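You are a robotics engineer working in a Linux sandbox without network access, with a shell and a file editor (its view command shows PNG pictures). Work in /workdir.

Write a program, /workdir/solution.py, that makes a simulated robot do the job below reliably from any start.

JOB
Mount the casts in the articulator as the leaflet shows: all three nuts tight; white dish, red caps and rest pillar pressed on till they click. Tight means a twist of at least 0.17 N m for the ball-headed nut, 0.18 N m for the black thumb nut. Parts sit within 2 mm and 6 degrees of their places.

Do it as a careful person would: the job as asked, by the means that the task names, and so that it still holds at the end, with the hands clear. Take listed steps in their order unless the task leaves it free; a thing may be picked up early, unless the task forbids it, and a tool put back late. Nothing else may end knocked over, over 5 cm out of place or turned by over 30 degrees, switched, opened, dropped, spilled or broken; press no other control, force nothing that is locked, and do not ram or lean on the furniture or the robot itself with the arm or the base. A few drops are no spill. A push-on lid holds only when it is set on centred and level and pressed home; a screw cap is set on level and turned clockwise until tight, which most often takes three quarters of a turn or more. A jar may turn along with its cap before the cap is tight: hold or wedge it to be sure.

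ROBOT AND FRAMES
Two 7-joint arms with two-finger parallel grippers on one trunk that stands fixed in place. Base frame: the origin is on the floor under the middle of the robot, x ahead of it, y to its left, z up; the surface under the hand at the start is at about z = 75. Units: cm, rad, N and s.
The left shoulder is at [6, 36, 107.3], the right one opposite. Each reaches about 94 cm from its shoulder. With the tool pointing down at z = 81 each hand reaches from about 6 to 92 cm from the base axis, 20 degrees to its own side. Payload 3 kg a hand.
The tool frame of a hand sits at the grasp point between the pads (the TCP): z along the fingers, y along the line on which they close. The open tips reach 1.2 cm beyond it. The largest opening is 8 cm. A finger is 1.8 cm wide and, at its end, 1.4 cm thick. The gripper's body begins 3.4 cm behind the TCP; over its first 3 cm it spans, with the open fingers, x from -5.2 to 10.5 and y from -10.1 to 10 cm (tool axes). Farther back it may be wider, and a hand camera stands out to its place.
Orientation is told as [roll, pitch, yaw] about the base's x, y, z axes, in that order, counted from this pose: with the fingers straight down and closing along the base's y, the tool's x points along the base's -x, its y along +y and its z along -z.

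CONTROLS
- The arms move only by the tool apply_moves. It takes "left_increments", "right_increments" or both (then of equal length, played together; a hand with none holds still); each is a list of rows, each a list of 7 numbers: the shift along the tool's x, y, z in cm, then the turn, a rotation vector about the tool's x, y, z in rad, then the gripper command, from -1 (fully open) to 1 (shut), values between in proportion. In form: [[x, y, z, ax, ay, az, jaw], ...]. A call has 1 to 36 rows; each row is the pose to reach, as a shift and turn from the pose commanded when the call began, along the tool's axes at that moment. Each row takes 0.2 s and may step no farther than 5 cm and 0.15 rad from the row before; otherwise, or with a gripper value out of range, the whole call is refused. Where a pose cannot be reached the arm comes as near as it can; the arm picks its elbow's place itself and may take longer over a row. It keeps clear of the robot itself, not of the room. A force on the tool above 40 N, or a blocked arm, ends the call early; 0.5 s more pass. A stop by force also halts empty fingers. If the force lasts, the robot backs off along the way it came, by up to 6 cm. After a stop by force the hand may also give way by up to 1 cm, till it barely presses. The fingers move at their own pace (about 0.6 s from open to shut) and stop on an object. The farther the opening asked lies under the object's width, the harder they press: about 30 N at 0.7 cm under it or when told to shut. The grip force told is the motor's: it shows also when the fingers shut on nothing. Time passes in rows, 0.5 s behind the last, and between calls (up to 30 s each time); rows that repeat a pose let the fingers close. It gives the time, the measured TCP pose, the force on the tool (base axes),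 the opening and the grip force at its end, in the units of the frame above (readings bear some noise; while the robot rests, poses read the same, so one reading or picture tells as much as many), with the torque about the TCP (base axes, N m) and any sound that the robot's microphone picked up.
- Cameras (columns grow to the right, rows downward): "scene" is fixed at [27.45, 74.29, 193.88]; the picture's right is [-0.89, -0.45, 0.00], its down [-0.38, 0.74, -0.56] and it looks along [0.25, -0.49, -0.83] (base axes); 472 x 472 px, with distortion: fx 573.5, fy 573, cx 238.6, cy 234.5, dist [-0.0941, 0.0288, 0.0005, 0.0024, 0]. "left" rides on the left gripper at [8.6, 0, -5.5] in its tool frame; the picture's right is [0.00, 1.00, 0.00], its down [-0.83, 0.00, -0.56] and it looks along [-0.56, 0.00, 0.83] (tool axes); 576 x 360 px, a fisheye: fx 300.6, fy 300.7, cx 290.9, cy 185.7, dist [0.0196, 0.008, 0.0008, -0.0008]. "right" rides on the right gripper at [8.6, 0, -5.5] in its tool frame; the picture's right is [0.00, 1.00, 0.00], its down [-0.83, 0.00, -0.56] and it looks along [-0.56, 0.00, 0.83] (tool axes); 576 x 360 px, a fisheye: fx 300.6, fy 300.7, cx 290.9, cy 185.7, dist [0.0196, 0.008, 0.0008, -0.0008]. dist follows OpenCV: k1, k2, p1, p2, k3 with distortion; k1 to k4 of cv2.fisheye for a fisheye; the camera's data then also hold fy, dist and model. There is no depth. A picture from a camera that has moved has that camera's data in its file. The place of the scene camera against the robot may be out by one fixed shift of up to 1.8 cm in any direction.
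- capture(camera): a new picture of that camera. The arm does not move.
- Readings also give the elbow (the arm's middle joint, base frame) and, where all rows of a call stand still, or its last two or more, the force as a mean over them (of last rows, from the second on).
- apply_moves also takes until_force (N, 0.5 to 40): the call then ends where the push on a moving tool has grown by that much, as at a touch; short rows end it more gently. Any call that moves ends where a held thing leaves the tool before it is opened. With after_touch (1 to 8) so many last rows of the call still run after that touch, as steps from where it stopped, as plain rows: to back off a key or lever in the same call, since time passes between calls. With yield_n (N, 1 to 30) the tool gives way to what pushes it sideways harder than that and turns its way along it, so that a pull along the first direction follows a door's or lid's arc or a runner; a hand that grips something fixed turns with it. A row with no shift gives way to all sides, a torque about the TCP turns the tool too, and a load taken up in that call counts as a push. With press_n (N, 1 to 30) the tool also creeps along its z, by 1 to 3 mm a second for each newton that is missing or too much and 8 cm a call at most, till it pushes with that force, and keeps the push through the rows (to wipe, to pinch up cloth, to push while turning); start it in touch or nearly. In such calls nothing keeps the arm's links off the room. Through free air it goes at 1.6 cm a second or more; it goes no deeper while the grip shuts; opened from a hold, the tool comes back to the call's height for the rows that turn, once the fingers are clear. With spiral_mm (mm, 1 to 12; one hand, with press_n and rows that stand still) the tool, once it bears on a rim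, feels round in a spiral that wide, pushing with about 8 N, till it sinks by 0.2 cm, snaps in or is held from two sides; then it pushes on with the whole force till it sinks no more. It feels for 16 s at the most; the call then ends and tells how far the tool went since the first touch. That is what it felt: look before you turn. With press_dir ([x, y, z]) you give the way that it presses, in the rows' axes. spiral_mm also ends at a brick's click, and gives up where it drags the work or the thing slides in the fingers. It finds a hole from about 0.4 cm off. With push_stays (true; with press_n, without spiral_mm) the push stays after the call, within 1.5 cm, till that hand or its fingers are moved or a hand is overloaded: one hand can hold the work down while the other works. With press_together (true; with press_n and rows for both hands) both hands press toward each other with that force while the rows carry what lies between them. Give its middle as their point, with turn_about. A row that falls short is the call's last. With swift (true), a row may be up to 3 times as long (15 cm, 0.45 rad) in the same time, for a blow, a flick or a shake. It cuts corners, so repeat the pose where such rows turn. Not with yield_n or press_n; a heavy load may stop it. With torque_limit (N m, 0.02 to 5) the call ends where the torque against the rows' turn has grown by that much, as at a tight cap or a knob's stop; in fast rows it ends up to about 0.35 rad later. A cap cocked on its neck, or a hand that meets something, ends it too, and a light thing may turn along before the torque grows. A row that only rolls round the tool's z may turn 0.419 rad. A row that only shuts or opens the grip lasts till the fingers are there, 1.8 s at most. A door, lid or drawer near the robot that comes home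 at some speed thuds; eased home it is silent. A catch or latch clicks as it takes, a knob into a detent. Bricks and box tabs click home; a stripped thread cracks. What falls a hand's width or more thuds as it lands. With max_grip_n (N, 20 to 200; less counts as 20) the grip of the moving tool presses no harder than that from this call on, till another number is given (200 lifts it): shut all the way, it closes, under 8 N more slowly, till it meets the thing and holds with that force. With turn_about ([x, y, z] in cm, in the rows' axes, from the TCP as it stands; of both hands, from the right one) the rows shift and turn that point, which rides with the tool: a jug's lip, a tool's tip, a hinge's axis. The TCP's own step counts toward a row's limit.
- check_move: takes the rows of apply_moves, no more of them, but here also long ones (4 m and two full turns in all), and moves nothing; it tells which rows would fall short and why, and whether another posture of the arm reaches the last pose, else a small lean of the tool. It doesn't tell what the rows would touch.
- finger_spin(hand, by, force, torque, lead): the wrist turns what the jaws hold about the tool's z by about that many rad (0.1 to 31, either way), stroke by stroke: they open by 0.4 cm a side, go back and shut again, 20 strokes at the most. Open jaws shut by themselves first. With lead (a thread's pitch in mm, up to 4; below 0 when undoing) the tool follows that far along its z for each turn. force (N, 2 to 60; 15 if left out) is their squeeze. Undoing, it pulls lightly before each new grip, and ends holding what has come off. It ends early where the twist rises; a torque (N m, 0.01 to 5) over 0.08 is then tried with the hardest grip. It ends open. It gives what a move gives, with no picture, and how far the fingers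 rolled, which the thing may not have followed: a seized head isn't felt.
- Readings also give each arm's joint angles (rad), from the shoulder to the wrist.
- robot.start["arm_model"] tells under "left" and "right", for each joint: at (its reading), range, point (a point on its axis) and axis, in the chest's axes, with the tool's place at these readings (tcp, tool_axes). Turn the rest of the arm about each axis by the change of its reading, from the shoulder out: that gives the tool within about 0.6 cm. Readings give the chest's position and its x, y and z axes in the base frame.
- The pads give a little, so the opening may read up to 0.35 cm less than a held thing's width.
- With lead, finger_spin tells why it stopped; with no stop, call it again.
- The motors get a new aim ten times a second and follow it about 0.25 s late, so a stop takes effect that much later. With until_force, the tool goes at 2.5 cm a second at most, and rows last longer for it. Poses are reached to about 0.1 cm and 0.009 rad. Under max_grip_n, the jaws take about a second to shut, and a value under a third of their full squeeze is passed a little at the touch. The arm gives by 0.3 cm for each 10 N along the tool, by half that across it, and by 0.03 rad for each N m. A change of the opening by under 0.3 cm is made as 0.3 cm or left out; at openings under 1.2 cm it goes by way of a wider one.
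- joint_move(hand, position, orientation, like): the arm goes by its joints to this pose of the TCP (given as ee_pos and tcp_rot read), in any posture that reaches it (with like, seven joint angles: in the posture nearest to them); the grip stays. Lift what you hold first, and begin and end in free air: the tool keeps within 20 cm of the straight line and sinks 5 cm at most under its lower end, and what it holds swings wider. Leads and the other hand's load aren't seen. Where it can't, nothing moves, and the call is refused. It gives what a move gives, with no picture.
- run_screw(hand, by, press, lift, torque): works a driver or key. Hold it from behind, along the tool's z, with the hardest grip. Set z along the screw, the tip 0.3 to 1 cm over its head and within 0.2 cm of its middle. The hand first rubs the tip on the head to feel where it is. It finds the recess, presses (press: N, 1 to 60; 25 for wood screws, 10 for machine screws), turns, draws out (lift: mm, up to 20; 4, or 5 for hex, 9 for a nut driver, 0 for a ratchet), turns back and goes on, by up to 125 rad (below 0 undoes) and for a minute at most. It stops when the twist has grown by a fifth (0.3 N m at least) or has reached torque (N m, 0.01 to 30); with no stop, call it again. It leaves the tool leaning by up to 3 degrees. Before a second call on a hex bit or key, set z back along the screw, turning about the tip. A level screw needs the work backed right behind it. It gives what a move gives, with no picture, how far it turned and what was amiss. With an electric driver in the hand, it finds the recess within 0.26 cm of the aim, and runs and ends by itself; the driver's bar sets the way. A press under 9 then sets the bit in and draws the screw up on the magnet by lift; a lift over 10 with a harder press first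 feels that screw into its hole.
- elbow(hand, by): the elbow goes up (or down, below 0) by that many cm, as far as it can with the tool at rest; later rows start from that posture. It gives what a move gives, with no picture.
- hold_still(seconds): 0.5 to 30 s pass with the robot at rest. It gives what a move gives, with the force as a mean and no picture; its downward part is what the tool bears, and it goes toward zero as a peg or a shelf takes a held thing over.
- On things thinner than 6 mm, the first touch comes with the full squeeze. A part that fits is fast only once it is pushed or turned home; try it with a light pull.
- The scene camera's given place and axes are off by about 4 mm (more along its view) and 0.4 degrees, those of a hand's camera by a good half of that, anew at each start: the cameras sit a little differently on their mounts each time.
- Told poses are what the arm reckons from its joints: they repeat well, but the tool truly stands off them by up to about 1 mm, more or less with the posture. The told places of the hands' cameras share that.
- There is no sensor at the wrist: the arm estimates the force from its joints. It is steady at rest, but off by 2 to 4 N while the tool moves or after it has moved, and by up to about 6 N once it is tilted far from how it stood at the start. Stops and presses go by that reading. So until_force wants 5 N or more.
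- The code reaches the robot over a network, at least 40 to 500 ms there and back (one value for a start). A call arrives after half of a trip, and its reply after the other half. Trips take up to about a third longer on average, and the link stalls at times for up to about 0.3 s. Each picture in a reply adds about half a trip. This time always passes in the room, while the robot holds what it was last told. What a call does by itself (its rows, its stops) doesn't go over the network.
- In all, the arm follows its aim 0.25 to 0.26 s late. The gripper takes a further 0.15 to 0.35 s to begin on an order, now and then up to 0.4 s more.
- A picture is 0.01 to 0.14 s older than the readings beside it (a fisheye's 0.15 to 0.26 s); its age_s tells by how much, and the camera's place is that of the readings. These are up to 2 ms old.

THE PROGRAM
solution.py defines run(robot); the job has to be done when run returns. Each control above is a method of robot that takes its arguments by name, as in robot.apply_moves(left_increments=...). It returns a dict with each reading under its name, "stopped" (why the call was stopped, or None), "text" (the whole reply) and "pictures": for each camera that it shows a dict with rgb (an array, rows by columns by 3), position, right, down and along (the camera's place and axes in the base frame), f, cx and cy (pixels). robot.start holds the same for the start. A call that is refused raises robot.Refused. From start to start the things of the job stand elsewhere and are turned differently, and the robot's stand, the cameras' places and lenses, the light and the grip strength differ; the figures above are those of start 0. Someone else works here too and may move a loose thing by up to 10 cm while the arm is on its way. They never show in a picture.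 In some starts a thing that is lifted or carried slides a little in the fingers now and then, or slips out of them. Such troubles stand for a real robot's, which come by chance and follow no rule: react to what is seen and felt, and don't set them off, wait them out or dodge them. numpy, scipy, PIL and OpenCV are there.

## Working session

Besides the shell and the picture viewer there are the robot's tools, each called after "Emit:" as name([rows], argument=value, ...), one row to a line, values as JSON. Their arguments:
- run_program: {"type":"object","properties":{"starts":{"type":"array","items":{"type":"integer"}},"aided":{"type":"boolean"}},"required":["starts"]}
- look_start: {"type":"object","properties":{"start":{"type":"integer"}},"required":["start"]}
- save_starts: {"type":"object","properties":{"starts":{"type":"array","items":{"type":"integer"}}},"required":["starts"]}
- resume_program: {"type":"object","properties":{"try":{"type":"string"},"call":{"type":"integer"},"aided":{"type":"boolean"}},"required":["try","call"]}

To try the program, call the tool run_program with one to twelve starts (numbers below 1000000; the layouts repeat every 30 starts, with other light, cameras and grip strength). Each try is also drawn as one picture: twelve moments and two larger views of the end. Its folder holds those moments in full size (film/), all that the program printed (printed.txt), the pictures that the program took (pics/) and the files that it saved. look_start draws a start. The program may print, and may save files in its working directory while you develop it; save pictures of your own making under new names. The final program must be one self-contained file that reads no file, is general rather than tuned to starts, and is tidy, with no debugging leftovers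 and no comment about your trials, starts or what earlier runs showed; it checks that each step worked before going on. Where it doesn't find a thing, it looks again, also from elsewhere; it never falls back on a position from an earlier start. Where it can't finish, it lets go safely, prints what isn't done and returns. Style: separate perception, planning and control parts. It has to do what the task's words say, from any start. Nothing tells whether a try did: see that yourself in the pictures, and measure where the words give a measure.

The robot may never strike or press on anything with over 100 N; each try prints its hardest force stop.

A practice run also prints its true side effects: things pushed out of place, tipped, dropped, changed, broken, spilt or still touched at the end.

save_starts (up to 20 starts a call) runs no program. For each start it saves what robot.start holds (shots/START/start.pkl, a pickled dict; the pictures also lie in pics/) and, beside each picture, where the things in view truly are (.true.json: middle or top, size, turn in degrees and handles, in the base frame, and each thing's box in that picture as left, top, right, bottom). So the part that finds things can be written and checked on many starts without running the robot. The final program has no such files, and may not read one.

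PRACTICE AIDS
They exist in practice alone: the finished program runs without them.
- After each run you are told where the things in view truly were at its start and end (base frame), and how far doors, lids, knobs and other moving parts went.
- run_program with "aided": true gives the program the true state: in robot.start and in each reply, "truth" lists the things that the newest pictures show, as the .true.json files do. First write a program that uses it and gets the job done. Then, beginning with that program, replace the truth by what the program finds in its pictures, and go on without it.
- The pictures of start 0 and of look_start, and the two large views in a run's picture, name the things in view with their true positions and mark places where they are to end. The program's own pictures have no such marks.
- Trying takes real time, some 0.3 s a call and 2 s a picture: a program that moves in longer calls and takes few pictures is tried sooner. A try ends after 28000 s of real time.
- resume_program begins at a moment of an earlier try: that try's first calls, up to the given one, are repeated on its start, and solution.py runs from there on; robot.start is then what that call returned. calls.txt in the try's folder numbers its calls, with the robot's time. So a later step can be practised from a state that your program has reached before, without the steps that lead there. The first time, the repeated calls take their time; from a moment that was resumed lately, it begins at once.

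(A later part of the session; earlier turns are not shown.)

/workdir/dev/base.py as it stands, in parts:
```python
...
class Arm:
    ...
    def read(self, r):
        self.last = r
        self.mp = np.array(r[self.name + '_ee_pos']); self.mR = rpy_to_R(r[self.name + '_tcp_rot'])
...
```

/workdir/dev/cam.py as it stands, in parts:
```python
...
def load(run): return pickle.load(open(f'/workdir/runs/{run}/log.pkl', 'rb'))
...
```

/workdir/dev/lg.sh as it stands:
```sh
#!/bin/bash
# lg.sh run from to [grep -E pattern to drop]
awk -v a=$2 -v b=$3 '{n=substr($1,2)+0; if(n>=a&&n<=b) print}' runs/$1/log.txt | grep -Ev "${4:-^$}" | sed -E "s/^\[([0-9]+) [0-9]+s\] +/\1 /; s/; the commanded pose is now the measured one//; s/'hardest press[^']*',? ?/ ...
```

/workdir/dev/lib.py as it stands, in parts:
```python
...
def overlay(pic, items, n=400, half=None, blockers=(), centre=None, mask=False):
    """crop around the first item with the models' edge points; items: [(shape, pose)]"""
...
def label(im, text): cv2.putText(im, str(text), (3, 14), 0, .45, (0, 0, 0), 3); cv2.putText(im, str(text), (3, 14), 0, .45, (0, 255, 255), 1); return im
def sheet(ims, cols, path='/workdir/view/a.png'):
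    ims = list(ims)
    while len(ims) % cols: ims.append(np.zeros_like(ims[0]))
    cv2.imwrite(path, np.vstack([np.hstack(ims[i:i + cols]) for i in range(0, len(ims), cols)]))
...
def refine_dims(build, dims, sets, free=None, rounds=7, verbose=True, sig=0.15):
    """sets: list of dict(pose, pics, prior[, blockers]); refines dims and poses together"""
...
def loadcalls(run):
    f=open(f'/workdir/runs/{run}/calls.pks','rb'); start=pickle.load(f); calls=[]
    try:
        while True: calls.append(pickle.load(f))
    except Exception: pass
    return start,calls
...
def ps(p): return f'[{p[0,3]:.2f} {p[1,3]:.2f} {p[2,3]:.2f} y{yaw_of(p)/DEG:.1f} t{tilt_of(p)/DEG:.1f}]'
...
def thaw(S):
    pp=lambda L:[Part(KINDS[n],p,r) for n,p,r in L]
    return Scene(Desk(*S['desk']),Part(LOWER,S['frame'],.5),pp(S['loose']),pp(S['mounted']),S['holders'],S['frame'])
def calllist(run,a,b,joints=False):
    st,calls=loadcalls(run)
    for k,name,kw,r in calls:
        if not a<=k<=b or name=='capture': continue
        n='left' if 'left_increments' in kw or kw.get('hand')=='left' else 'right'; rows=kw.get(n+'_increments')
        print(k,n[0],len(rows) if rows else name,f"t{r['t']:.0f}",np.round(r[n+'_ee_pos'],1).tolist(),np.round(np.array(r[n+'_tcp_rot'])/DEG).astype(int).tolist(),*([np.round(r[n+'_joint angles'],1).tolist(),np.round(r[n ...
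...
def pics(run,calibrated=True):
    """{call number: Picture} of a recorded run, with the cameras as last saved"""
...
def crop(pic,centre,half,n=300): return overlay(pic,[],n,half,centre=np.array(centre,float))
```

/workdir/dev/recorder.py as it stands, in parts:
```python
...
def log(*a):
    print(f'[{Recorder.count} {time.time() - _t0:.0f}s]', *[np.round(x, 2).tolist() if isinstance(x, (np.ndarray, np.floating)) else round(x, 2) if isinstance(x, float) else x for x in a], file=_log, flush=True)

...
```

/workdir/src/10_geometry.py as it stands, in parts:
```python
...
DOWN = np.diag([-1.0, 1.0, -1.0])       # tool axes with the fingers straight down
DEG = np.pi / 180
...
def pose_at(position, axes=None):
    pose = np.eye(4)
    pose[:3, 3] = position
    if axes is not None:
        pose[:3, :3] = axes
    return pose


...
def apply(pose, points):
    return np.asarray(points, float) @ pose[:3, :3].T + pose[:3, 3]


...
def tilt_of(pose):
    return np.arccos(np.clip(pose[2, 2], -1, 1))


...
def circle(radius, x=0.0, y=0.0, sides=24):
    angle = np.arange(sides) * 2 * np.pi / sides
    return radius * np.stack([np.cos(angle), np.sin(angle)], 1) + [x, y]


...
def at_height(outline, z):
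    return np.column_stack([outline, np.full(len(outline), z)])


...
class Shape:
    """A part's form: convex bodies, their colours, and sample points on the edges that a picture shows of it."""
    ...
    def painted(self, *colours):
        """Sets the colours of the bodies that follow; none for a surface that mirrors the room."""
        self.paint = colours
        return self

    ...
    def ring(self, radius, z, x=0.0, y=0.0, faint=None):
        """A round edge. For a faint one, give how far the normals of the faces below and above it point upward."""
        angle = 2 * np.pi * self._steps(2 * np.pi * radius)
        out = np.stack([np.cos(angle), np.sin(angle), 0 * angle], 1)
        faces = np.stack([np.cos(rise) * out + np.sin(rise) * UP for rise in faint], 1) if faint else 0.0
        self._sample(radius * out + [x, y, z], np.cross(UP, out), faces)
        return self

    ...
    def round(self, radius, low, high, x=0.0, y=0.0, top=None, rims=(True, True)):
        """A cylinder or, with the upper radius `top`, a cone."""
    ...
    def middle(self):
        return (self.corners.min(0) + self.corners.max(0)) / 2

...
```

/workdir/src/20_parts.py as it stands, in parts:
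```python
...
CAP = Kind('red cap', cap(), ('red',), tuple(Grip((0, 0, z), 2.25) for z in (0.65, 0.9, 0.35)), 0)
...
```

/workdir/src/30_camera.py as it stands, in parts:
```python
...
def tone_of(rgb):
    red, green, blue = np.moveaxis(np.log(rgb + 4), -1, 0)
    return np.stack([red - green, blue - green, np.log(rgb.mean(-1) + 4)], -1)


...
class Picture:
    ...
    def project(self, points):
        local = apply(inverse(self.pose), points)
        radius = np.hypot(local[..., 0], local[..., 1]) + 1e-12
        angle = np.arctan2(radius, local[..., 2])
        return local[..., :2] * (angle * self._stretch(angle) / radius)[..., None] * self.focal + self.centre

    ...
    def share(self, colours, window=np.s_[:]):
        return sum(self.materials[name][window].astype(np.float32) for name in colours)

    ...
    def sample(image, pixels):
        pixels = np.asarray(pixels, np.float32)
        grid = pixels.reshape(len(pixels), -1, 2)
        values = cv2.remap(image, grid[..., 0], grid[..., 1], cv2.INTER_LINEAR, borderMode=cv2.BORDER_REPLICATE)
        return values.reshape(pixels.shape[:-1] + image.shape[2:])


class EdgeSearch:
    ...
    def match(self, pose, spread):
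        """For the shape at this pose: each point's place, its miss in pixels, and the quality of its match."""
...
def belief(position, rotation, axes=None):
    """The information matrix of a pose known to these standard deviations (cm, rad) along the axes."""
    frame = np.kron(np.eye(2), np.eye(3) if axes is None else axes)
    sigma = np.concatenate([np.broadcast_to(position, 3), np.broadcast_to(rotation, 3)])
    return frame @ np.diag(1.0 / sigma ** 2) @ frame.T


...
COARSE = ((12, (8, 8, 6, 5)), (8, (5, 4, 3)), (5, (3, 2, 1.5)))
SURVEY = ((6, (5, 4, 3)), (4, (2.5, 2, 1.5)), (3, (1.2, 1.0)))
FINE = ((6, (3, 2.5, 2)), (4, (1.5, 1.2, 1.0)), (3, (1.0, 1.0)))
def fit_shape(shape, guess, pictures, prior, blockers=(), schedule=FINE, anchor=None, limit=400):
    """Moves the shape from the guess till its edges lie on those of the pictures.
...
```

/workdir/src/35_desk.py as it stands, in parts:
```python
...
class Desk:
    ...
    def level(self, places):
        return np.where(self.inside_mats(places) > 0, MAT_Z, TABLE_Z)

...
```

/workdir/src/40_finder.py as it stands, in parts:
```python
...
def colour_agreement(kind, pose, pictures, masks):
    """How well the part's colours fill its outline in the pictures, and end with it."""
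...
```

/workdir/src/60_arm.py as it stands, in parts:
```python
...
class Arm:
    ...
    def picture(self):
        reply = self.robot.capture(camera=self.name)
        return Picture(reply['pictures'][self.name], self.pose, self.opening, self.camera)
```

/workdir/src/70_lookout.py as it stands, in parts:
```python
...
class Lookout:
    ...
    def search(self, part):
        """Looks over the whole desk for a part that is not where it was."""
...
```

View /workdir/runs/017_start35/film.png

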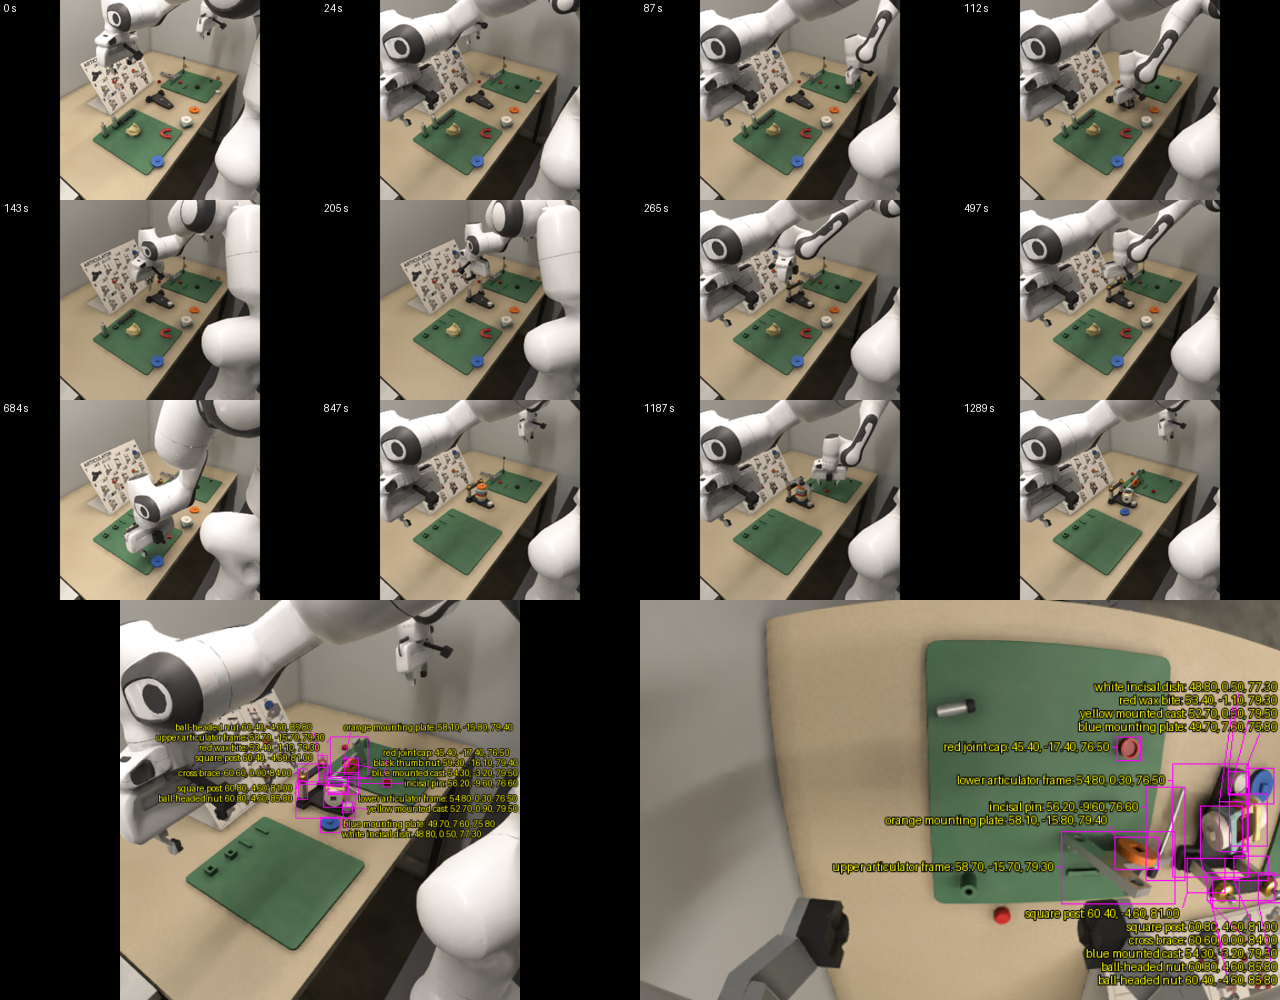

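```bash
cd /workdir; W=230 dev/lg.sh 017_start35 415 466; echo; W=230 dev/lg.sh 017_start24 447 535 'frame|seat'
```

```text
415 frame 0.56 seen 0.93 [0.13,0.13,-0.09] [0.1,0,0.5] [56.41 0.89 74.90 y-101.2 t0.1]
415 mounted 0.70 n151 g-0 [0.05 -0.01 12.31 y-105 t1.1] meant [0.01 -0.05 12.32 y-105 t0] [([0.13,-0.2,13],29,0)]
415 == 14 red cap t 1153.7
415 plan 0.2s right direct open 4.05 at [0,0.08,1.24] lean 7.81 7.57 yaw 16.53 -11.18
419 find red cap 0.8s 0.21 [70.10 -16.34 76.40 y-110.2 t180] mid [70.1,-16.34,75.7] 0.39 [([70,-16.3,75.7],48,180)]
419 plan none 0.1s
419 plan 1.3s right stop [48.75 -15.50 77.20 y0 t180]->[48.75 -15.50 77.20 y0 t180] open 4.05 at [-0,-0,0.05] lean 0.04 0 yaw -9.07 0.0
421 recheck 0.21 [70.1,-16.34,75.7] [70.10 -16.34 76.40 y-110.2 t180]
423 hover [-0.02,0.06,0.02] [-0.1,-0.2,-0] [-0.7,0.9,0.7]
424 lower False [0.02,-0.02,-0.04] [0.2,0.1,-0]  [0.2,1.6,1.3]
426 picked 2.22 28 hold-plan [0.03,0,-0.02] [0,-0.3,-0]
428 lower True [-0,0,0.87] [-0.1,0.2,-0.1] [17.57 -4.36 2.38 y-44.1 t179.7] [-0.1,1,-0.4]
430 plan none 0.2s
430 plan 0.9s right stop [48.40 -14.90 77.05 y120 t97.5]->[48.40 -14.89 76.92 y120 t90] open 4.05 at [0.4,-0,-0.34] lean 30 52.5 yaw 90 120.0
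434 find red cap 0.9s 0.41 [48.79 -15.35 75.94 y-96.5 t7.1] mid [48.81,-15.44,76.63] 0.16 [([48.7,-15.5,76.5],53,180)]
434 plan 0.1s right direct open 4.05 at [0,0.08,1.24] lean 0.44 7.57 yaw 104.67 -11.18
436 recheck 0.31 [48.83,-15.44,76.64] [48.81 -15.34 75.95 y12.2 t7.8]
438 hover [0,0.02,-0.02] [0.1,-0.3,0.1] [0.1,1.7,0.2]
439 lower False [0.04,0,-0.04] [0.1,-0.2,-0.3]  [-0.2,0.3,0.4]
441 picked 2.22 28.2 hold-plan [-0.01,-0,-0.04] [0.2,-0.2,-0.3]
443 held 0.67 g-1.4 [-0.23,-0,0.42] [-0.2,8.8,0] [([62.8,4.2,92.4],-61,172)] [62.91,4.18,92.1]
443 frame 0.64 seen 0.82 [-0.13,-0.11,0.09] [-0,0,-0.3] [56.28 0.78 74.99 y-101.5 t0.1]
443 seat 0.74 n433 [0.01 -0.02 11.30 y-0.1 t0]
445 held 0.67 g-2.1 [-0,-0.02,0.03] [-0,-0.5,0] [([62.5,4.2,89.8],-61,179)] [62.73,4.11,89.47]
445 frame 0.53 seen 0.78 [-0.03,0.01,-0.16] [-0,0,0.3] [56.25 0.79 74.84 y-101.1 t0.1]
445 seat 0.49 n821 [-0.00 -0.03 11.30 y-0.2 t0.1]
447 hover [-0.09,-0.03,-0.05] [0,0,0.2] [-0.5,1.6,0.3]
448 lower False [0.09,0.05,0.23] [0,0,0.2] [-4.65 5.66 12.16 y0.2 t0] [-0.8,0.8,6.5]
449 press 20 [] None [-4.76 5.83 12.12 y0.2 t0.5] 88.61 [-2.6,-0.3,20] [-0.29,0.04,-0.03] []
450 press 28 [] None [-4.76 5.89 11.69 y0.2 t0.6] 88.18 [-2.2,1.1,27.1] [-0.43,0.07,-0.01] []
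450 !! SETBACK Refused('34 is not a number from 1 to 30')
451 STOP row 12: the force on the tool passed its limit at 53 N (the readings are from after the stop) [55.61 -6.42 89.96 y118.6 t177.2]
452 lower True [0.04,0.06,14.86] [0.1,-0.7,0.1] [6.88 0.91 13.36 y62.2 t2.5] [3.9,3.3,0.7]
453 HEARD thud
458 lower False [0.02,-0.03,-0.01] [0.4,0,-0.2]  [0,2.3,0.6]
460 frame 0.16 seen 0.72 [0.06,0.03,0.14] [0,-0.1,0.3] [56.30 0.82 74.98 y-100.8 t0]
460 mounted 0.25 n114 g-0.2 [-4.56 5.88 12.43 y-0 t2.8] meant [-4.59 5.58 12.33 y0 t0] []
464 frame 0.12 seen 0.66 [0.03,0.02,0.12] [0.1,-0.1,0.3] [56.28 0.81 74.96 y-100.8 t0]
464 mounted 0.13 n237 g0.7 [-4.58 5.37 12.41 y0 t0.8] meant [-4.59 5.58 12.33 y0 t0] []
464 !! SETBACK Setback('the red cap is not home')
464 plan 0.2s right direct open 4.05 at [0,0,1.25] lean 0.89 0.1 yaw 63.89 -11.13

447 mounted 0.71 n117 g-0.3 [-4.61 5.57 12.29 y-15 t1.1] meant [-4.62 5.61 12.33 y-15 t0] [([-4.69,5.59,13],174,0)]
447 == 15 red cap t 1416.7
447 plan 0.2s right direct open 2.95 at [0,0,1.45] lean 0.01 0.09 yaw 56.03 2.43
451 find red cap 0.8s 0.45 [64.88 -41.15 75.05 y-82.1 t0.1] mid [64.88,-41.15,75.75] 0.2 []
451 plan 0.1s right direct open 2.95 at [0,0,1.25] lean 0.06 0.09 yaw 50.81 2.43
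453 recheck 0.43 [64.88,-41.15,75.76] [64.88 -41.15 75.06 y98.7 t0.1]
455 hover [-0.03,0,0.01] [-0,0,0.3] [-1.3,-0.4,1.6]
456 lower False [0.11,0,-0.03] [-0,0,-0.2]  [-0.6,-1,0.3]
458 picked 2.17 31.5 hold-plan [0.1,-0,-0.02] [0,-0.1,-0.2]
460 held 0.79 g-0.2 [-0.07,0.01,-0.03] [0.1,0.9,-0] [] [57.86,-6.89,92.49]
462 held 0.80 g0.5 [0.01,0.01,-0] [0.2,1,-0] [] [57.82,-6.92,89.31]
464 hover [-0.04,0.02,0.06] [0,0.1,0.1] [-0.2,-0.6,0.5]
465 lower False [0.06,-0.05,0.17] [0.3,-0.4,-0.4] [4.65 5.67 12.10 y179.6 t0.5] [0.4,-0.8,3.6]
466 press 20 [] None [4.62 5.89 11.96 y179.6 t0.8] 88.12 [-2.1,-3,19.4] [0.16,0.02,0.51] []
467 press 28 [] None [4.58 6.00 11.93 y179.5 t1.1] 88.09 [-0.2,-4.9,28.3] [0.15,0.14,0.47] []
467 !! SETBACK Refused('34 is not a number from 1 to 30')
470 lower True [0.02,-0.05,0.81] [-0,0.2,0.1] [39.20 10.95 0.15 y-174 t1.3] [-0.2,-0.8,0.5]
476 lower False [0.02,-0.02,-0] [-0.2,-0.1,0.2]  [-0.5,0.6,1.2]
478 mounted 0.31 n89 g-0.6 [4.78 5.43 12.21 y-180 t2.4] meant [4.60 5.60 12.33 y180 t0] []
478 !! SETBACK Setback('the red cap is not home')
478 plan 0.2s right direct open 4.05 at [0,0,1.25] lean 2.31 0.09 yaw 3.41 3.38
482 find red cap 0.6s 0.00 [57.77 -6.99 87.30 y89.1 t6.6] mid [57.69,-7.01,88] 0.13 []
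482 find red cap 0.2s 0.00 [57.77 -6.99 87.30 y89.1 t6.6] mid [57.69,-7.01,88] 0.13 []
486 find red cap 0.6s 0.00 [57.79 -7.16 87.34 y100.3 t12.9] mid [57.64,-7.2,88.02] 0.28 []
486 find red cap 0.2s 0.00 [57.79 -7.16 87.34 y100.3 t12.9] mid [57.64,-7.2,88.02] 0.28 []
486 !! SETBACK Setback('the red cap is not where it was')
512 find red cap 3.3s 0.62 [64.92 -41.40 75.00 y-91.3 t0] mid [64.92,-41.4,75.7] False []
512 plan 0.2s right direct open 3.45 at [0,0,1.45] lean 0.02 0.09 yaw 43.71 3.38
516 find red cap 0.7s 0.44 [64.90 -41.27 75.04 y-98.1 t0] mid [64.9,-41.27,75.74] 0.14 []
516 plan 0.1s right direct open 4.05 at [0,0,1.45] lean 0.02 0.09 yaw 6.89 3.38
518 recheck 0.38 [64.9,-41.28,75.75] [64.90 -41.28 75.05 y-117.4 t0.1]
520 hover [0.04,0.04,0.07] [0.1,0.1,0.3] [0,-1.2,1.7]
521 lower False [0.02,-0.02,-0.06] [-0.2,-0.1,-0.1]  [-1.9,-0.8,2.4]
523 picked 2.18 31.6 hold-plan [0.02,0.01,-0.06] [-0.2,0.2,-0.1]
525 held 0.81 g0.5 [0.03,0.02,0] [0.2,0.9,-0] [] [58,-6.76,92.51]
527 held 0.74 g0.5 [-0,0.01,-0.01] [0.2,0.9,-0] [] [58,-6.75,89.48]
529 hover [0.06,0.01,-0.04] [-0,0.1,-0.1] [0.5,0.6,1.1]
530 lower False [0.07,-0.02,0.27] [-0,0,-0.2] [4.61 5.70 12.20 y-15.2 t0.1] [1.4,-1.5,5]
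531 HEARD snap
531 press 20 [] None [4.76 5.91 11.80 y-15.2 t0.4] 88.18 [1.1,-7.9,19.4] [0.03,0.03,0.26] ['heard: snap']
535 mounted 0.70 n109 g-0.3 [4.57 5.60 12.29 y-15 t1.2] meant [4.58 5.63 12.33 y-15 t0] []
535 == 16 rest pillar t 1585.8
535 plan none 0.1s
535 plan 0.7s right stop [52.42 -34.58 76.53 y-150 t90]->[52.42 -34.58 76.53 y-150 t90] open 3.18 at [0,0.6,2.9] lean 0.01 0 yaw -79.05 -60.0
```

```bash
cd /workdir/dev; python3 - <<'E'
from lib import *
calllist('017_start35',447,458)
st,calls=loadcalls('017_start35')
for k,name,kw,r in calls:
    if k==451:
        print(np.round(kw['right_increments'],2)[:14]); print(r['text'][:1500])
    if k in(449,450,451,452): print(k,[(t['name'][:10],t['centre'],t['yaw'],t['tilt']) for t in r['truth'] if t['name'][:5] in('upper','red j','incis','lower')])
E
```

```text
447 r 2 t1204 [62.3, 4.3, 89.6] [0, -1, -11] [-0.5, 1.6, 0.3] 2.22 
448 r 7 t1206 [62.5, 4.4, 88.6] [0, -1, -11] [-0.8, 0.8, 6.5] 2.22 
449 r 7 t1208 [62.7, 4.4, 88.6] [0, -1, -11] [-2.6, -0.3, 20.0] 2.22 
450 r 7 t1210 [62.7, 4.4, 88.2] [0, -1, -11] [-2.2, 1.1, 27.1] 2.22 
451 r 18 t1213 [55.6, -6.4, 90.0] [2, -2, 51] [0.3, 4.0, 4.8] 2.19 row 12 (right hand): the force on the tool passed
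452 r 30 t1214 [55.6, -6.4, 89.9] [1, -3, 51] [3.9, 3.3, 0.7] 2.19 row 3 (right hand): the force on the tool changed
453 r 3 t1215 [55.5, -6.5, 89.8] [1, -2, 51] [0.7, 0.6, 0.1] 3.18 
454 r 3 t1216 [55.5, -6.6, 92.8] [1, -2, 51] [-0.3, 2.2, -1.5] 3.21 
455 r 11 t1220 [62.6, 4.2, 94.2] [0, 0, -11] [-0.8, 1.7, 0.5] 0.0 
456 r 3 t1221 [62.5, 4.2, 90.7] [0, 0, -11] [0.4, 1.7, 1.5] 0.0 
457 r 2 t1222 [62.6, 4.2, 90.8] [0, 0, -12] [-1.6, 2.3, 0.8] 0.0 
458 r 8 t1224 [62.6, 4.2, 89.2] [0, 0, -12] [0.0, 2.3, 0.6] 0.0 
449 [('lower arti', [55.9, 0.9, 76.5], -102.0, 0), ('upper arti', [56.3, 1.0, 87.5], -102.0, 6), ('incisal pi', [50.1, 2.2, 84.2], -43.0, 6), ('red joint ', [62.7, 4.4, 88.0], -61.0, 180)]
450 [('lower arti', [55.9, 0.9, 76.5], -102.0, 0), ('upper arti', [56.3, 1.0, 87.5], -102.0, 6), ('incisal pi', [50.1, 2.2, 84.2], -43.0, 6), ('red joint ', [62.7, 4.4, 88.0], -59.0, 178)]
[[-5.000e-02  0.000e+00 -2.400e+00  0.000e+00  0.000e+00  0.000e+00
   1.000e+00]
 [ 5.500e-01 -1.390e+00 -2.820e+00 -0.000e+00  0.000e+00 -1.200e-01
   1.000e+00]
 [ 1.160e+00 -2.770e+00 -2.830e+00 -0.000e+00  0.000e+00 -2.500e-01
   1.000e+00]
 [ 1.760e+00 -4.160e+00 -2.840e+00 -1.000e-02  0.000e+00 -3.700e-01
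   1.000e+00]
 [ 2.360e+00 -5.540e+00 -3.070e+00 -1.000e-02  0.000e+00 -4.900e-01
   1.000e+00]
 [ 2.970e+00 -6.930e+00 -3.080e+00 -1.000e-02  1.000e-02 -6.200e-01
   1.000e+00]
 [ 3.580e+00 -8.310e+00 -3.090e+00 -1.000e-02  1.000e-02 -7.400e-01
   1.000e+00]
 [ 4.180e+00 -9.700e+00 -2.910e+00 -1.000e-02  1.000e-02 -8.600e-01
   1.000e+00]
 [ 4.790e+00 -1.108e+01 -2.920e+00 -2.000e-02  1.000e-02 -9.900e-01
   1.000e+00]
 [ 5.440e+00 -1.247e+01 -3.400e-01 -2.000e-02  1.000e-02 -1.110e+00
   1.000e+00]
 [ 6.060e+00 -1.385e+01  2.500e-01 -2.000e-02  1.000e-02 -1.230e+00
   1.000e+00]
 [ 6.740e+00 -1.524e+01  3.830e+00 -2.000e-02  1.000e-02 -1.360e+00
   1.000e+00]
 [ 7.400e+00 -1.662e+01  7.010e+00 -2.000e-02  1.000e-02 -1.480e+00
   1.000e+00]
 [ 8.020e+00 -1.801e+01  7.590e+00 -2.000e-02  1.000e-02 -1.610e+00
   1.000e+00]]
t: 1212.8
left_ee_pos: [46.98, 48.0, 103.94]
left_tcp_rot: [0.0, 0.243, -0.001]
left_force: [0.1, -0.9, 0.1]
left_moment: [0.31, 0.03, -0.09]
left_gripper_width: 8.01
left_finger_force: 0.1
left_joint angles: [0.384, -0.23, -0.616, 2.325, -0.19, 1.251, -0.124]
left_elbow: [7.19, 40.68, 139.61]
right_ee_pos: [55.61, -6.42, 89.96]
right_tcp_rot: [0.027, -0.04, 0.883]
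right_force: [0.3, 4.0, 4.8]
right_moment: [-0.06, 0.07, -0.2]
right_gripper_width: 2.19
right_finger_force: 27.9
right_joint angles: [0.541, 0.314, -0.009, 2.138, 0.066, 0.661, -0.403]
right_elbow: [21.09, -27.0, 134.77]
right joints allow a turn about the tool's z of: [2.618, -3.84]
chest position: [0.0, -0.05, 107.31]
chest axes: [[1.0, 0.0, 0.0001], [0.0, 1.0, 0.0005], [-0.0001, -0.0005, 1.0]]
stops so far: 1, the hardest at 53 N
stopped in row 12 (right hand): the force on the tool passed its limit at 53 N (the readings are from after the stop); the commanded pose is now the measured one
451 [('lower arti', [54.4, -0.6, 78.1], -90.0, 27), ('upper arti', [51.9, -5.5, 87.4], -89.0, 30), ('incisal pi', [46.6, -3.7, 83.6], -34.0, 29), ('red joint ', [55.6, -6.4, 89.8], 3.0, 180)]
452 [('lower arti', [54.4, -0.6, 78.1], -90.0, 26), ('upper arti', [51.9, -5.4, 87.5], -89.0, 29), ('incisal pi', [46.6, -3.7, 83.6], -34.0, 29), ('red joint ', [55.7, -6.3, 89.6], 3.0, 179)]
```

```bash
cd /workdir/dev; cat > p3.py <<'E'
from lib import *
P=pics('017_start35'); Q=pics('017_start24'); ims=[]
for ks,pose in (((417,419,421),pose_at([70.1,-16.34,76.4],DOWN)),((432,434,436),pose_at([48.8,-15.45,77.2],DOWN))):
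    for k in ks: ims.append(label(crop(P[k],apply(pose,CAP.shape.middle),2.0,266),k))
    for k in ks: ims.append(label(overlay(P[k],[(CAP.shape,pose)],266,2.0),k))
pose=pose_at([64.88,-41.15,75.0])
for k in (449,451,453): ims.append(label(crop(Q[k],apply(pose,CAP.shape.middle),2.0,266),k))
for k in (449,451,453): ims.append(label(overlay(Q[k],[(CAP.shape,pose)],266,2.0),k))
for R,k in ((P,443),(P,445),(Q,460),(Q,462),(Q,525),(Q,527)): ims.append(label(crop(R[k],apply(R[k].tool,[0,0,.5]),2.2,266),k))
sheet(ims,6)
E
python3 p3.py
```

```text
(no output)
```

View /workdir/view/a.png

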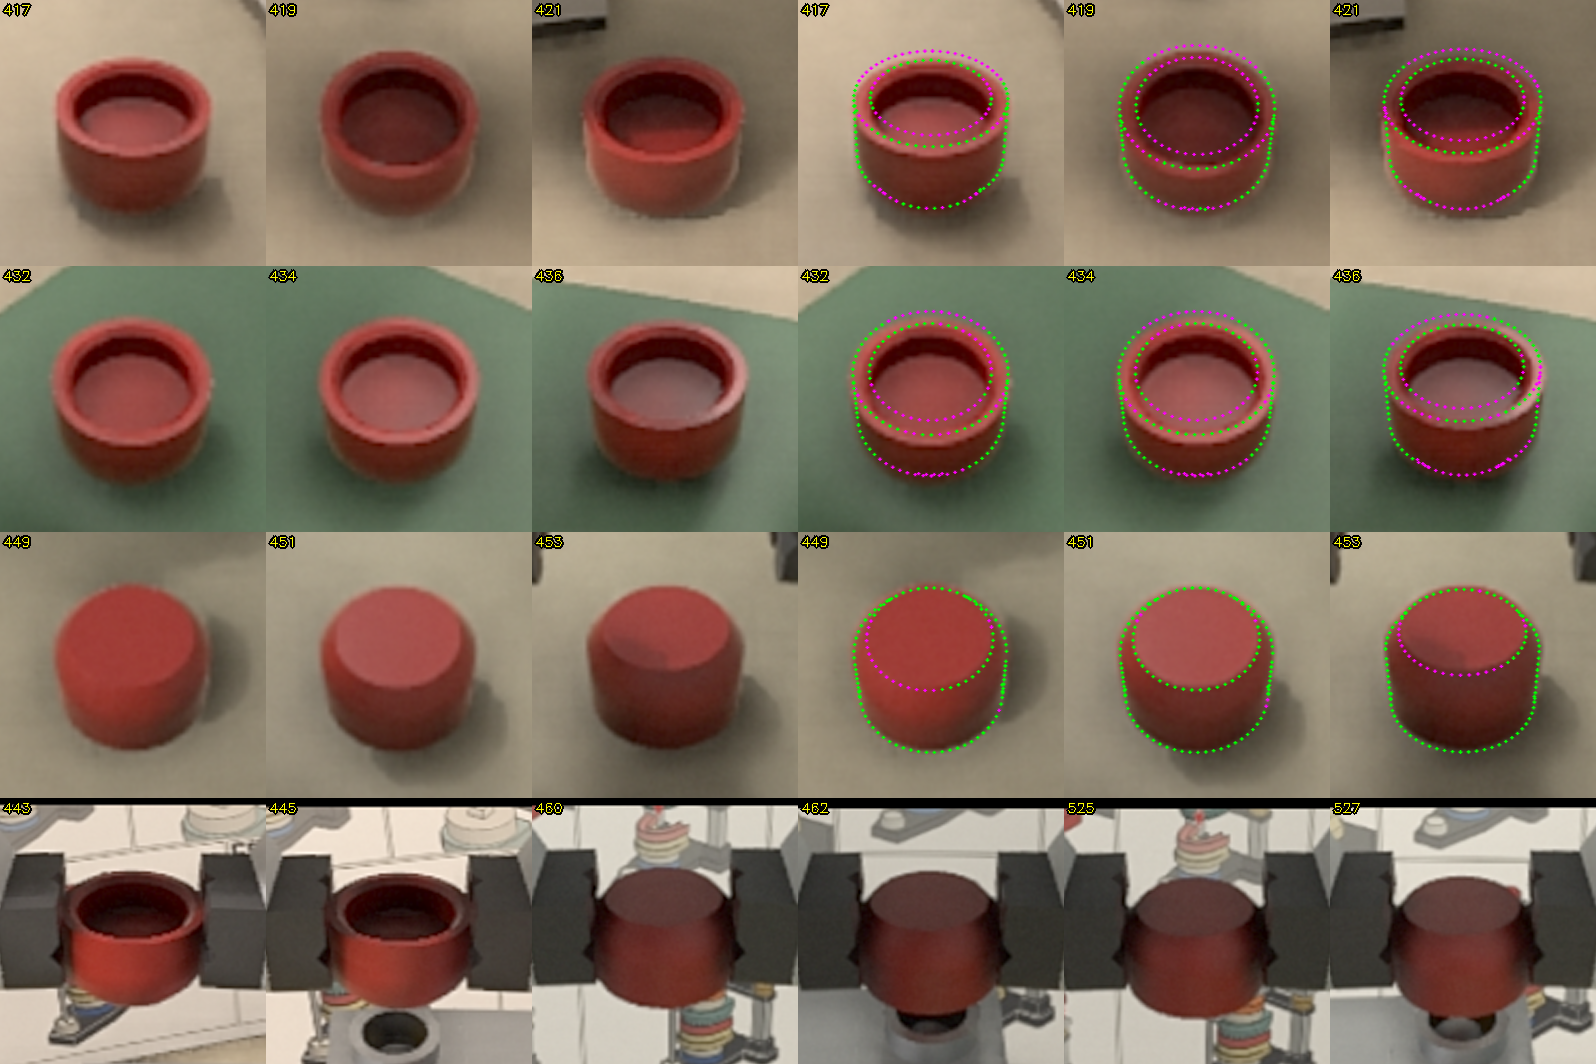

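```bash
cd /workdir/dev; grep -a calibrated ../runs/017_*/log.txt | cut -c8-; cat > p4.py <<'E'
from lib import *
P=pics('017_start35'); Q=pics('017_start24')
for R,ks,pose in ((P,(417,419),pose_at([70.1,-16.34,76.4],DOWN)),(P,(432,434),pose_at([48.8,-15.45,77.2],DOWN)),(Q,(449,451),pose_at([64.88,-41.15,76.4],DOWN))):
    pp=[R[k] for k in ks]
    for g in (pose,pose@pose_at([0,0,1.4],DOWN)):
      for pr in (belief([1,1,.3],[.15,.15,.3]),belief([1,1,.3],[.003,.003,.3])):
        f=fit_shape(CAP.shape,g,pp,pr,schedule=COARSE+FINE[1:],limit=200); print(ks,ps(f.pose),round(f.score,2),round(f.growth,3),round(colour_agreement(CAP,f.pose,pp,[p.clear for p in pp]),2))
E
python3 p4.py; for r in 017_start35 017_start22 017_start24 017_start1; do echo $r; grep -a " find " ../runs/$r/log.txt | sed -E 's/.*find ([a-z -]+) [0-9.]+s ([0-9.]+) .*mid (\[[^]]*\]) [^ ]+ (.*)/\1 \2 \3 \4/' | grep '(' | python3 -c "
import sys,re,numpy as np
for l in sys.stdin:
    m=re.match(r'(.*) ([\d.]+) (\[.*?\]) (.*)',l); t=eval(m[4]); d=np.array(eval(m[3]))-t[0][0]; print(m[1][:6],m[2],d.round(2).tolist(),end='; ')
"; echo; done
```

```text
/017_start1/log.txt:[33 116s] calibrated right [-0.46, -0.04, 0.15] [-0.08, -0.08, 0.0]
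/017_start1/log.txt:[40 134s] calibrated left [0.17, 0.07, -0.08] [-0.08, 0.09, 0.07]
/017_start22/log.txt:[33 112s] calibrated right [0.08, 0.07, 0.23] [0.0, -0.04, -0.07]
/017_start22/log.txt:[40 130s] calibrated left [0.08, -0.02, 0.04] [-0.01, 0.05, 0.03]
/017_start24/log.txt:[33 121s] calibrated right [-0.06, -0.01, 0.18] [0.02, 0.13, 0.14]
/017_start24/log.txt:[40 140s] calibrated left [0.17, 0.09, -0.4] [-0.04, 0.2, 0.16]
/017_start35/log.txt:[33 111s] calibrated right [-0.04, -0.27, -0.15] [0.01, -0.02, -0.02]
/017_start35/log.txt:[40 129s] calibrated left [-0.1, -0.12, 0.1] [-0.1, -0.04, -0.03]
(417, 419) [70.09 -16.33 76.22 y24.8 t178.0] 0.67 -0.011 0.33
(417, 419) [70.10 -16.35 76.22 y-12.9 t180.0] 0.66 0.007 0.33
(417, 419) [70.14 -16.25 75.15 y-7.4 t8.9] 0.61 -0.007 0.34
(417, 419) [70.09 -16.37 75.17 y-0.7 t0.0] 0.59 0.002 0.34
(432, 434) [48.80 -15.43 76.98 y132.5 t177.6] 0.7 0.013 0.58
(432, 434) [48.79 -15.43 76.92 y-105.6 t180.0] 0.69 -0.008 0.56
(432, 434) [48.79 -15.35 75.90 y-8.6 t7.2] 0.68 0.003 0.58
(432, 434) [48.80 -15.43 75.92 y-11.9 t0.0] 0.61 0.008 0.58
(449, 451) [64.91 -41.09 76.16 y114.8 t172.3] 0.55 0.016 0.6
(449, 451) [64.87 -41.16 76.15 y18.2 t180.0] 0.51 0.003 0.6
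(449, 451) [64.87 -41.16 75.05 y-1.0 t1.2] 0.77 -0.002 0.6
(449, 451) [64.88 -41.15 75.05 y2.9 t0.1] 0.77 -0.003 0.6
017_start35
white  0.65 [-0.01, -0.02, 0.0]; post 0.32 [0.11, 0.09, -0.1]; post 0.32 [0.06, 0.09, -0.1]; brace 0.53 [0.09, 0.05, -0.16]; ball-h 0.57 [0.11, -0.09, 0.03]; ball-h 0.37 [0.08, 0.05, 0.12]; blue p 0.50 [0.03, 0.05, 0.01]; yellow 0.50 [0.11, 0.08, 0.05]; wax bi 0.65 [0.14, 0.04, 0.05]; blue c 0.53 [0.14, -0.02, 0.09]; orange 0.39 [0.1, -0.01, 0.03]; upper  0.57 [0.1, 0.05, 0.06]; pin 0.38 [0.08, -0.02, -0.05]; thumb  0.40 [0.07, 0.01, 0.04]; red ca 0.21 [0.1, -0.04, 0.0]; red ca 0.41 [0.11, 0.06, 0.13]; red ca 0.36 [0.55, 0.39, 0.42]; red ca 0.06 [-1.15, -1.21, 0.24]; red ca 0.06 [-1.15, -1.21, 0.24]; red ca 0.52 [0.13, -0.13, 0.0]; 
017_start22
white  0.35 [0.03, -0.13, 0.03]; post 0.29 [-0.15, 0.02, -0.1]; post 0.29 [-0.07, -0.02, -0.1]; brace 0.48 [-0.04, 0.05, -0.03]; ball-h 0.55 [-0.14, 0.1, 0.03]; ball-h 0.48 [-0.03, -0.01, 0.03]; ball-h 0.54 [-0.01, 0.01, 0.04]; blue p 0.63 [-0.18, -0.01, 0.01]; yellow 0.50 [-0.17, 0.08, 0.05]; wax bi 0.59 [-0.11, 0.01, 0.12]; blue c 0.53 [-0.07, 0.04, 0.05]; orange 0.35 [0.01, 0.08, 0.03]; orange 0.34 [-0.02, 0.04, 0.05]; upper  0.55 [0.06, -0.01, 0.01]; pin 0.41 [0.02, -0.02, -0.02]; thumb  0.48 [0.07, -0.02, -0.05]; red ca 0.40 [0.0, -0.06, 0.03]; 
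017_start24
white  0.37 [0.02, 0.02, 0.0]; post 0.29 [0.08, 0.12, -0.09]; post 0.31 [0.01, 0.12, -0.1]; brace 0.52 [0.06, 0.13, 0.02]; ball-h 0.60 [-0.02, 0.02, 0.05]; ball-h 0.46 [-0.06, -0.01, 0.1]; ball-h 0.55 [-0.04, -0.02, 0.08]; blue p 0.68 [0.01, 0.18, 0.01]; yellow 0.56 [0.02, 0.09, 0.08]; wax bi 0.58 [0.1, 0.11, 0.05]; blue c 0.52 [-0.08, -0.04, 0.0]; orange 0.40 [-0.04, 0.03, 0.03]; upper  0.54 [0.0, 0.05, 0.02]; pin 0.42 [-0.04, 0.0, 0.0]; thumb  0.53 [-0.01, 0.03, 0.09]; red ca 0.51 [-0.01, 0.01, 0.04]; 
017_start1
white  0.30 [0.14, -0.07, 0.0]; white  0.73 [0.13, 0.0, 0.0]; white  0.42 [0.07, -0.01, 0.02]; post 0.38 [0.03, 0.0, -0.03]; post 0.29 [0.05, 0.03, -0.1]; brace 0.51 [0.1, 0.04, -0.05]; ball-h 0.55 [0.05, 0.02, 0.05]; ball-h 0.40 [0.08, 0.0, 0.12]; blue p 0.64 [0.04, 0.05, 0.01]; yellow 0.52 [0.09, 0.03, 0.05]; yellow 0.51 [0.02, -0.02, 0.1]; yellow 0.46 [0.01, 0.02, 0.06]; wax bi 0.56 [0.05, 0.03, 0.05]; blue c 0.48 [0.06, 0.03, 0.09]; orange 0.42 [0.02, 0.05, 0.03]; upper  0.60 [0.0, -0.04, 0.05]; pin 0.46 [0.02, 0.0, -0.03]; pin 0.34 [-0.02, -0.07, -0.04]; pin 0.38 [-0.02, -0.06, -0.03]; thumb  0.57 [-0.02, 0.01, 0.11]; red ca 0.39 [0.01, -0.01, 0.1]; 
```

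```bash
cd /workdir/dev; cat > p5.py <<'E'
from lib import *
P=pics('017_start35'); Q=pics('017_start24')
def build(R=1.12,h=1.09,H=1.4,top=0.91,bore=0.88,rim=1.05,ch=0.07):
    shape = Shape(0.12).painted('red').round(rim,0,ch,top=R,rims=(True,False)).ring(R,ch,faint=(-.8,0)).round(R, ch, h, rims=(False, False)).ring(bore, 0)
    return shape.round(R, h, H, top=top, rims=(False, True)).ring(R, h, faint=(0, 0.6))
pr=belief([.5,.5,.5],.003)
sets=[dict(pose=pose_at([70.1,-16.34,76.3],DOWN),pics=[P[k] for k in(417,419,421)],prior=pr),dict(pose=pose_at([48.8,-15.45,77.1],DOWN),pics=[P[k] for k in(432,434,436)],prior=pr),
dict(pose=pose_at([64.88,-41.15,75.0]),pics=[Q[k] for k in(449,451,453)],prior=pr),dict(pose=pose_at([64.9,-41.27,75.0]),pics=[Q[k] for k in(514,516,518)],prior=pr)]
d=refine_dims(build,dict(R=1.12,h=1.09,H=1.4,top=0.91,bore=0.88,rim=1.05,ch=0.07),sets,rounds=9); print([ps(s['pose']) for s in sets]); sh=build(**d); ims=[]
for s in sets:
    for p in s['pics'][:2]:
        ims.append(label(overlay(p,[(sh,s['pose'])],266,2.0),p.call))
for s in sets:
    for p in s['pics'][:2]:
        c=p.project(apply(s['pose'],sh.middle)).astype(int); w=np.s_[c[1]-45:c[1]+45,c[0]-45:c[0]+45]
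        m=np.stack([p.share([n],w) for n in('dark','orange','red')],-1); ims.append(cv2.resize(np.uint8(255*m),(266,266))[::-1,::-1].copy())
        t=tone_of(p.smooth)-p.camera.table_tone; print(p.call,p.camera.table_tone.round(2),[t[c[1]+dy,c[0]].round(2).tolist() for dy in(-15,0,15)])
sheet(ims,4)
E
python3 p5.py
```

```text
build {'R': 1.12, 'h': 1.141, 'H': 1.481, 'top': 0.901, 'bore': 0.973, 'rim': 1.09, 'ch': 0.045} 0.56
['[70.11 -16.33 76.31 y-1.1 t179.9]', '[48.81 -15.43 77.09 y-116.5 t179.8]', '[64.88 -41.15 75.00 y-0.0 t0.1]', '[64.91 -41.28 74.97 y-0.0 t0.0]']
417 [ 0.14 -0.23  5.11] [[0.9900000095367432, -0.2199999988079071, -1.600000023841858], [0.7599999904632568, 0.15000000596046448, -0.6600000262260437], [1.9800000190734863, 0.2199999988079071, -2.4600000381469727]]
419 [ 0.14 -0.23  5.11] [[0.75, -0.1599999964237213, -1.440000057220459], [0.9800000190734863, 0.05000000074505806, -1.6200000047683716], [0.9700000286102295, 0.07000000029802322, -2.069999933242798]]
432 [ 0.14 -0.23  5.11] [[1.2400000095367432, -0.4399999976158142, -1.8300000429153442], [0.8399999737739563, 0.11999999731779099, -0.7900000214576721], [0.8399999737739563, 0.14000000059604645, -1.190000057220459]]
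434 [ 0.14 -0.23  5.11] [[1.1399999856948853, -0.25999999046325684, -1.6399999856948853], [0.6000000238418579, 0.1599999964237213, -0.6299999952316284], [0.6399999856948853, 0.1599999964237213, -1.190000057220459]]
449 [ 0.08 -0.2   5.02] [[1.2300000190734863, -0.10999999940395355, -1.1200000047683716], [1.190000057220459, 0.05000000074505806, -0.8100000023841858], [1.2000000476837158, 0.05000000074505806, -0.8100000023841858]]
451 [ 0.08 -0.2   5.02] [[0.8999999761581421, -0.05000000074505806, -1.3700000047683716], [0.8899999856948853, 0.10999999940395355, -0.6299999952316284], [0.8799999952316284, 0.12999999523162842, -0.6000000238418579]]
514 [ 0.08 -0.2   5.02] [[1.2400000095367432, -0.05000000074505806, -0.9700000286102295], [1.2000000476837158, 0.05999999865889549, -0.800000011920929], [1.2200000286102295, 0.07999999821186066, -0.8100000023841858]]
516 [ 0.08 -0.2   5.02] [[0.9800000190734863, -0.09000000357627869, -1.409999966621399], [1.0099999904632568, 0.10000000149011612, -0.6600000262260437], [1.0199999809265137, 0.10000000149011612, -0.6299999952316284]]
```

View /workdir/view/a.png

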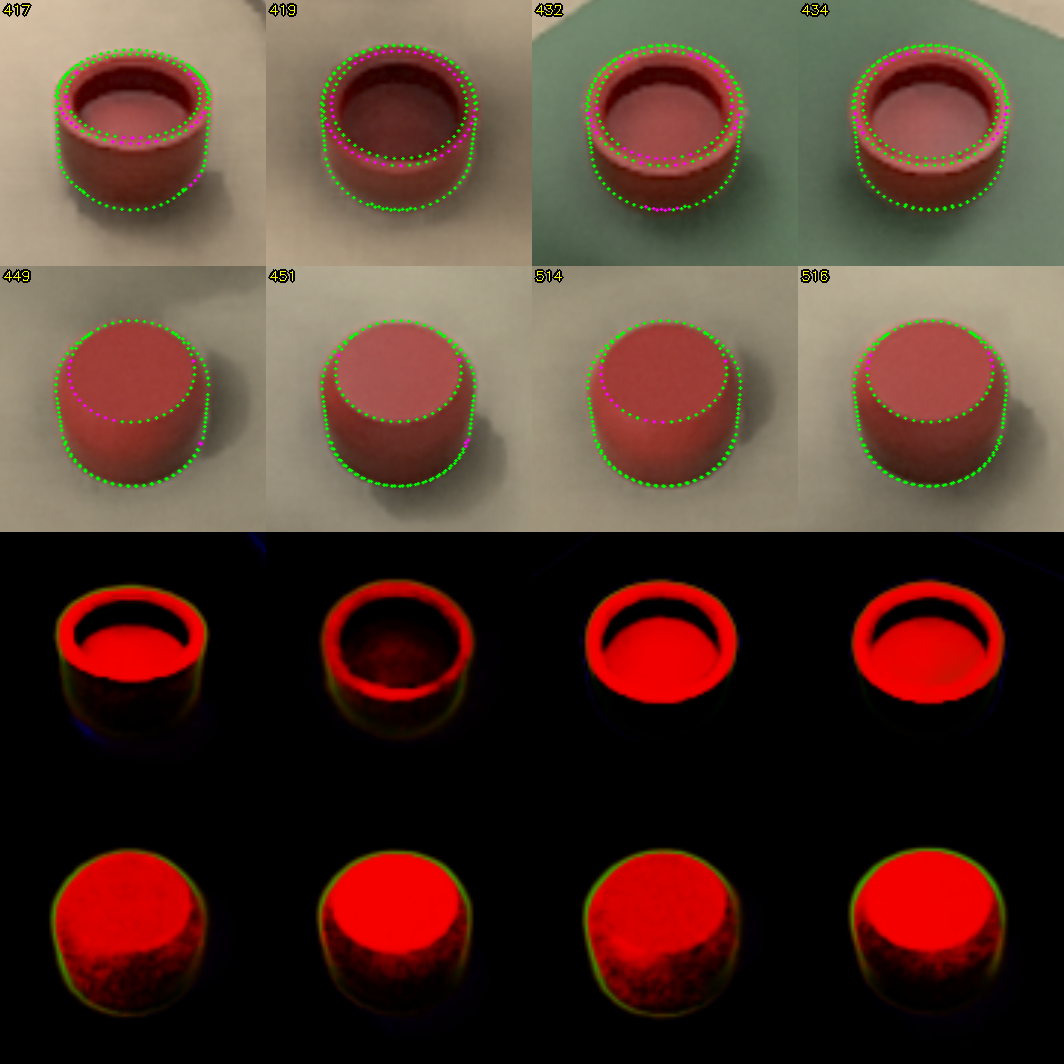

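```bash
cd /workdir/dev; cat > p6.py <<'E'
from lib import *
def uneven(picture,pose,z,radius=0.75):
    disc=np.vstack([at_height(circle(radius*k/3,sides=8*k),z) for k in (1,2,3)]); px=picture.project(apply(pose,disc))
    if picture.sample(picture.clear,px).min()<1: return None
    v=picture.sample(picture.smooth,px).mean(1); lo,hi=np.percentile(v,(8,92)); return 1-(lo+4)/(hi+4)
for run in ('012_start1','012_start22','012_start24','012_start26','017_start1','017_start22','017_start24','017_start35'):
    P=pics(run); f=sorted(glob.glob(f'/workdir/runs/{run}/state*.pkl'))[0]; sc=thaw(pickle.load(open(f,'rb')))
    L=open(f'/workdir/runs/{run}/log.txt').read(); import re
    first=int(re.search(r'\[(\d+) \d+s\] == 14',L)[1]) if '== 14' in L else 9999
    for part in [p for p in sc.loose if p.kind is CAP]:
        out=[]; pose=pose_at([*part.middle[:2],sc.desk.level(part.middle)])
        for k,p in P.items():
            d=np.linalg.norm(p.eye-part.middle)
            if k>first+7 or d>42 or (30<k<first) or uneven(p,pose,1.4) is None: continue
            fit=fit_shape(CAP.shape,pose,[p],belief([1,1,.1],[.1,.1,.3]),schedule=SURVEY if d>25 else COARSE+FINE[1:])
            u=uneven(p,fit.pose,1.4)
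            if u is not None and fit.score>.3: out.append(f'{d:.0f}:{u:.2f}')
        print(run,f't{tilt_of(part.pose)/DEG:.0f}',' '.join(out))
E
python3 p6.py
```

```text
012_start1 t5 37:0.07 41:0.07
012_start1 t0 41:0.05
012_start22 t0 41:0.09 37:0.11 41:0.14 14:0.04 14:0.18 12:0.26
012_start22 t5 40:0.05
012_start24 t0 42:0.08 38:0.12
012_start24 t0 38:0.07 39:0.08
012_start26 t0 40:0.06 36:0.06
012_start26 t25 42:0.11 37:0.13
017_start1 t0 37:0.07 41:0.06 39:0.10 14:0.02 14:0.24 12:0.05
017_start1 t5 41:0.04
017_start22 t0 41:0.08 37:0.11 41:0.13 31:0.07 14:0.05 14:0.16 12:0.19
017_start22 t5 40:0.05
017_start24 t0 42:0.08 38:0.10
017_start24 t0 38:0.07 39:0.08 40:0.05 14:0.03 14:0.29 12:0.12
017_start35 t0 40:0.07 39:0.05 39:0.08 40:0.06 31:0.02
017_start35 t15 38:0.18 14:0.83 14:0.72 12:0.77
```

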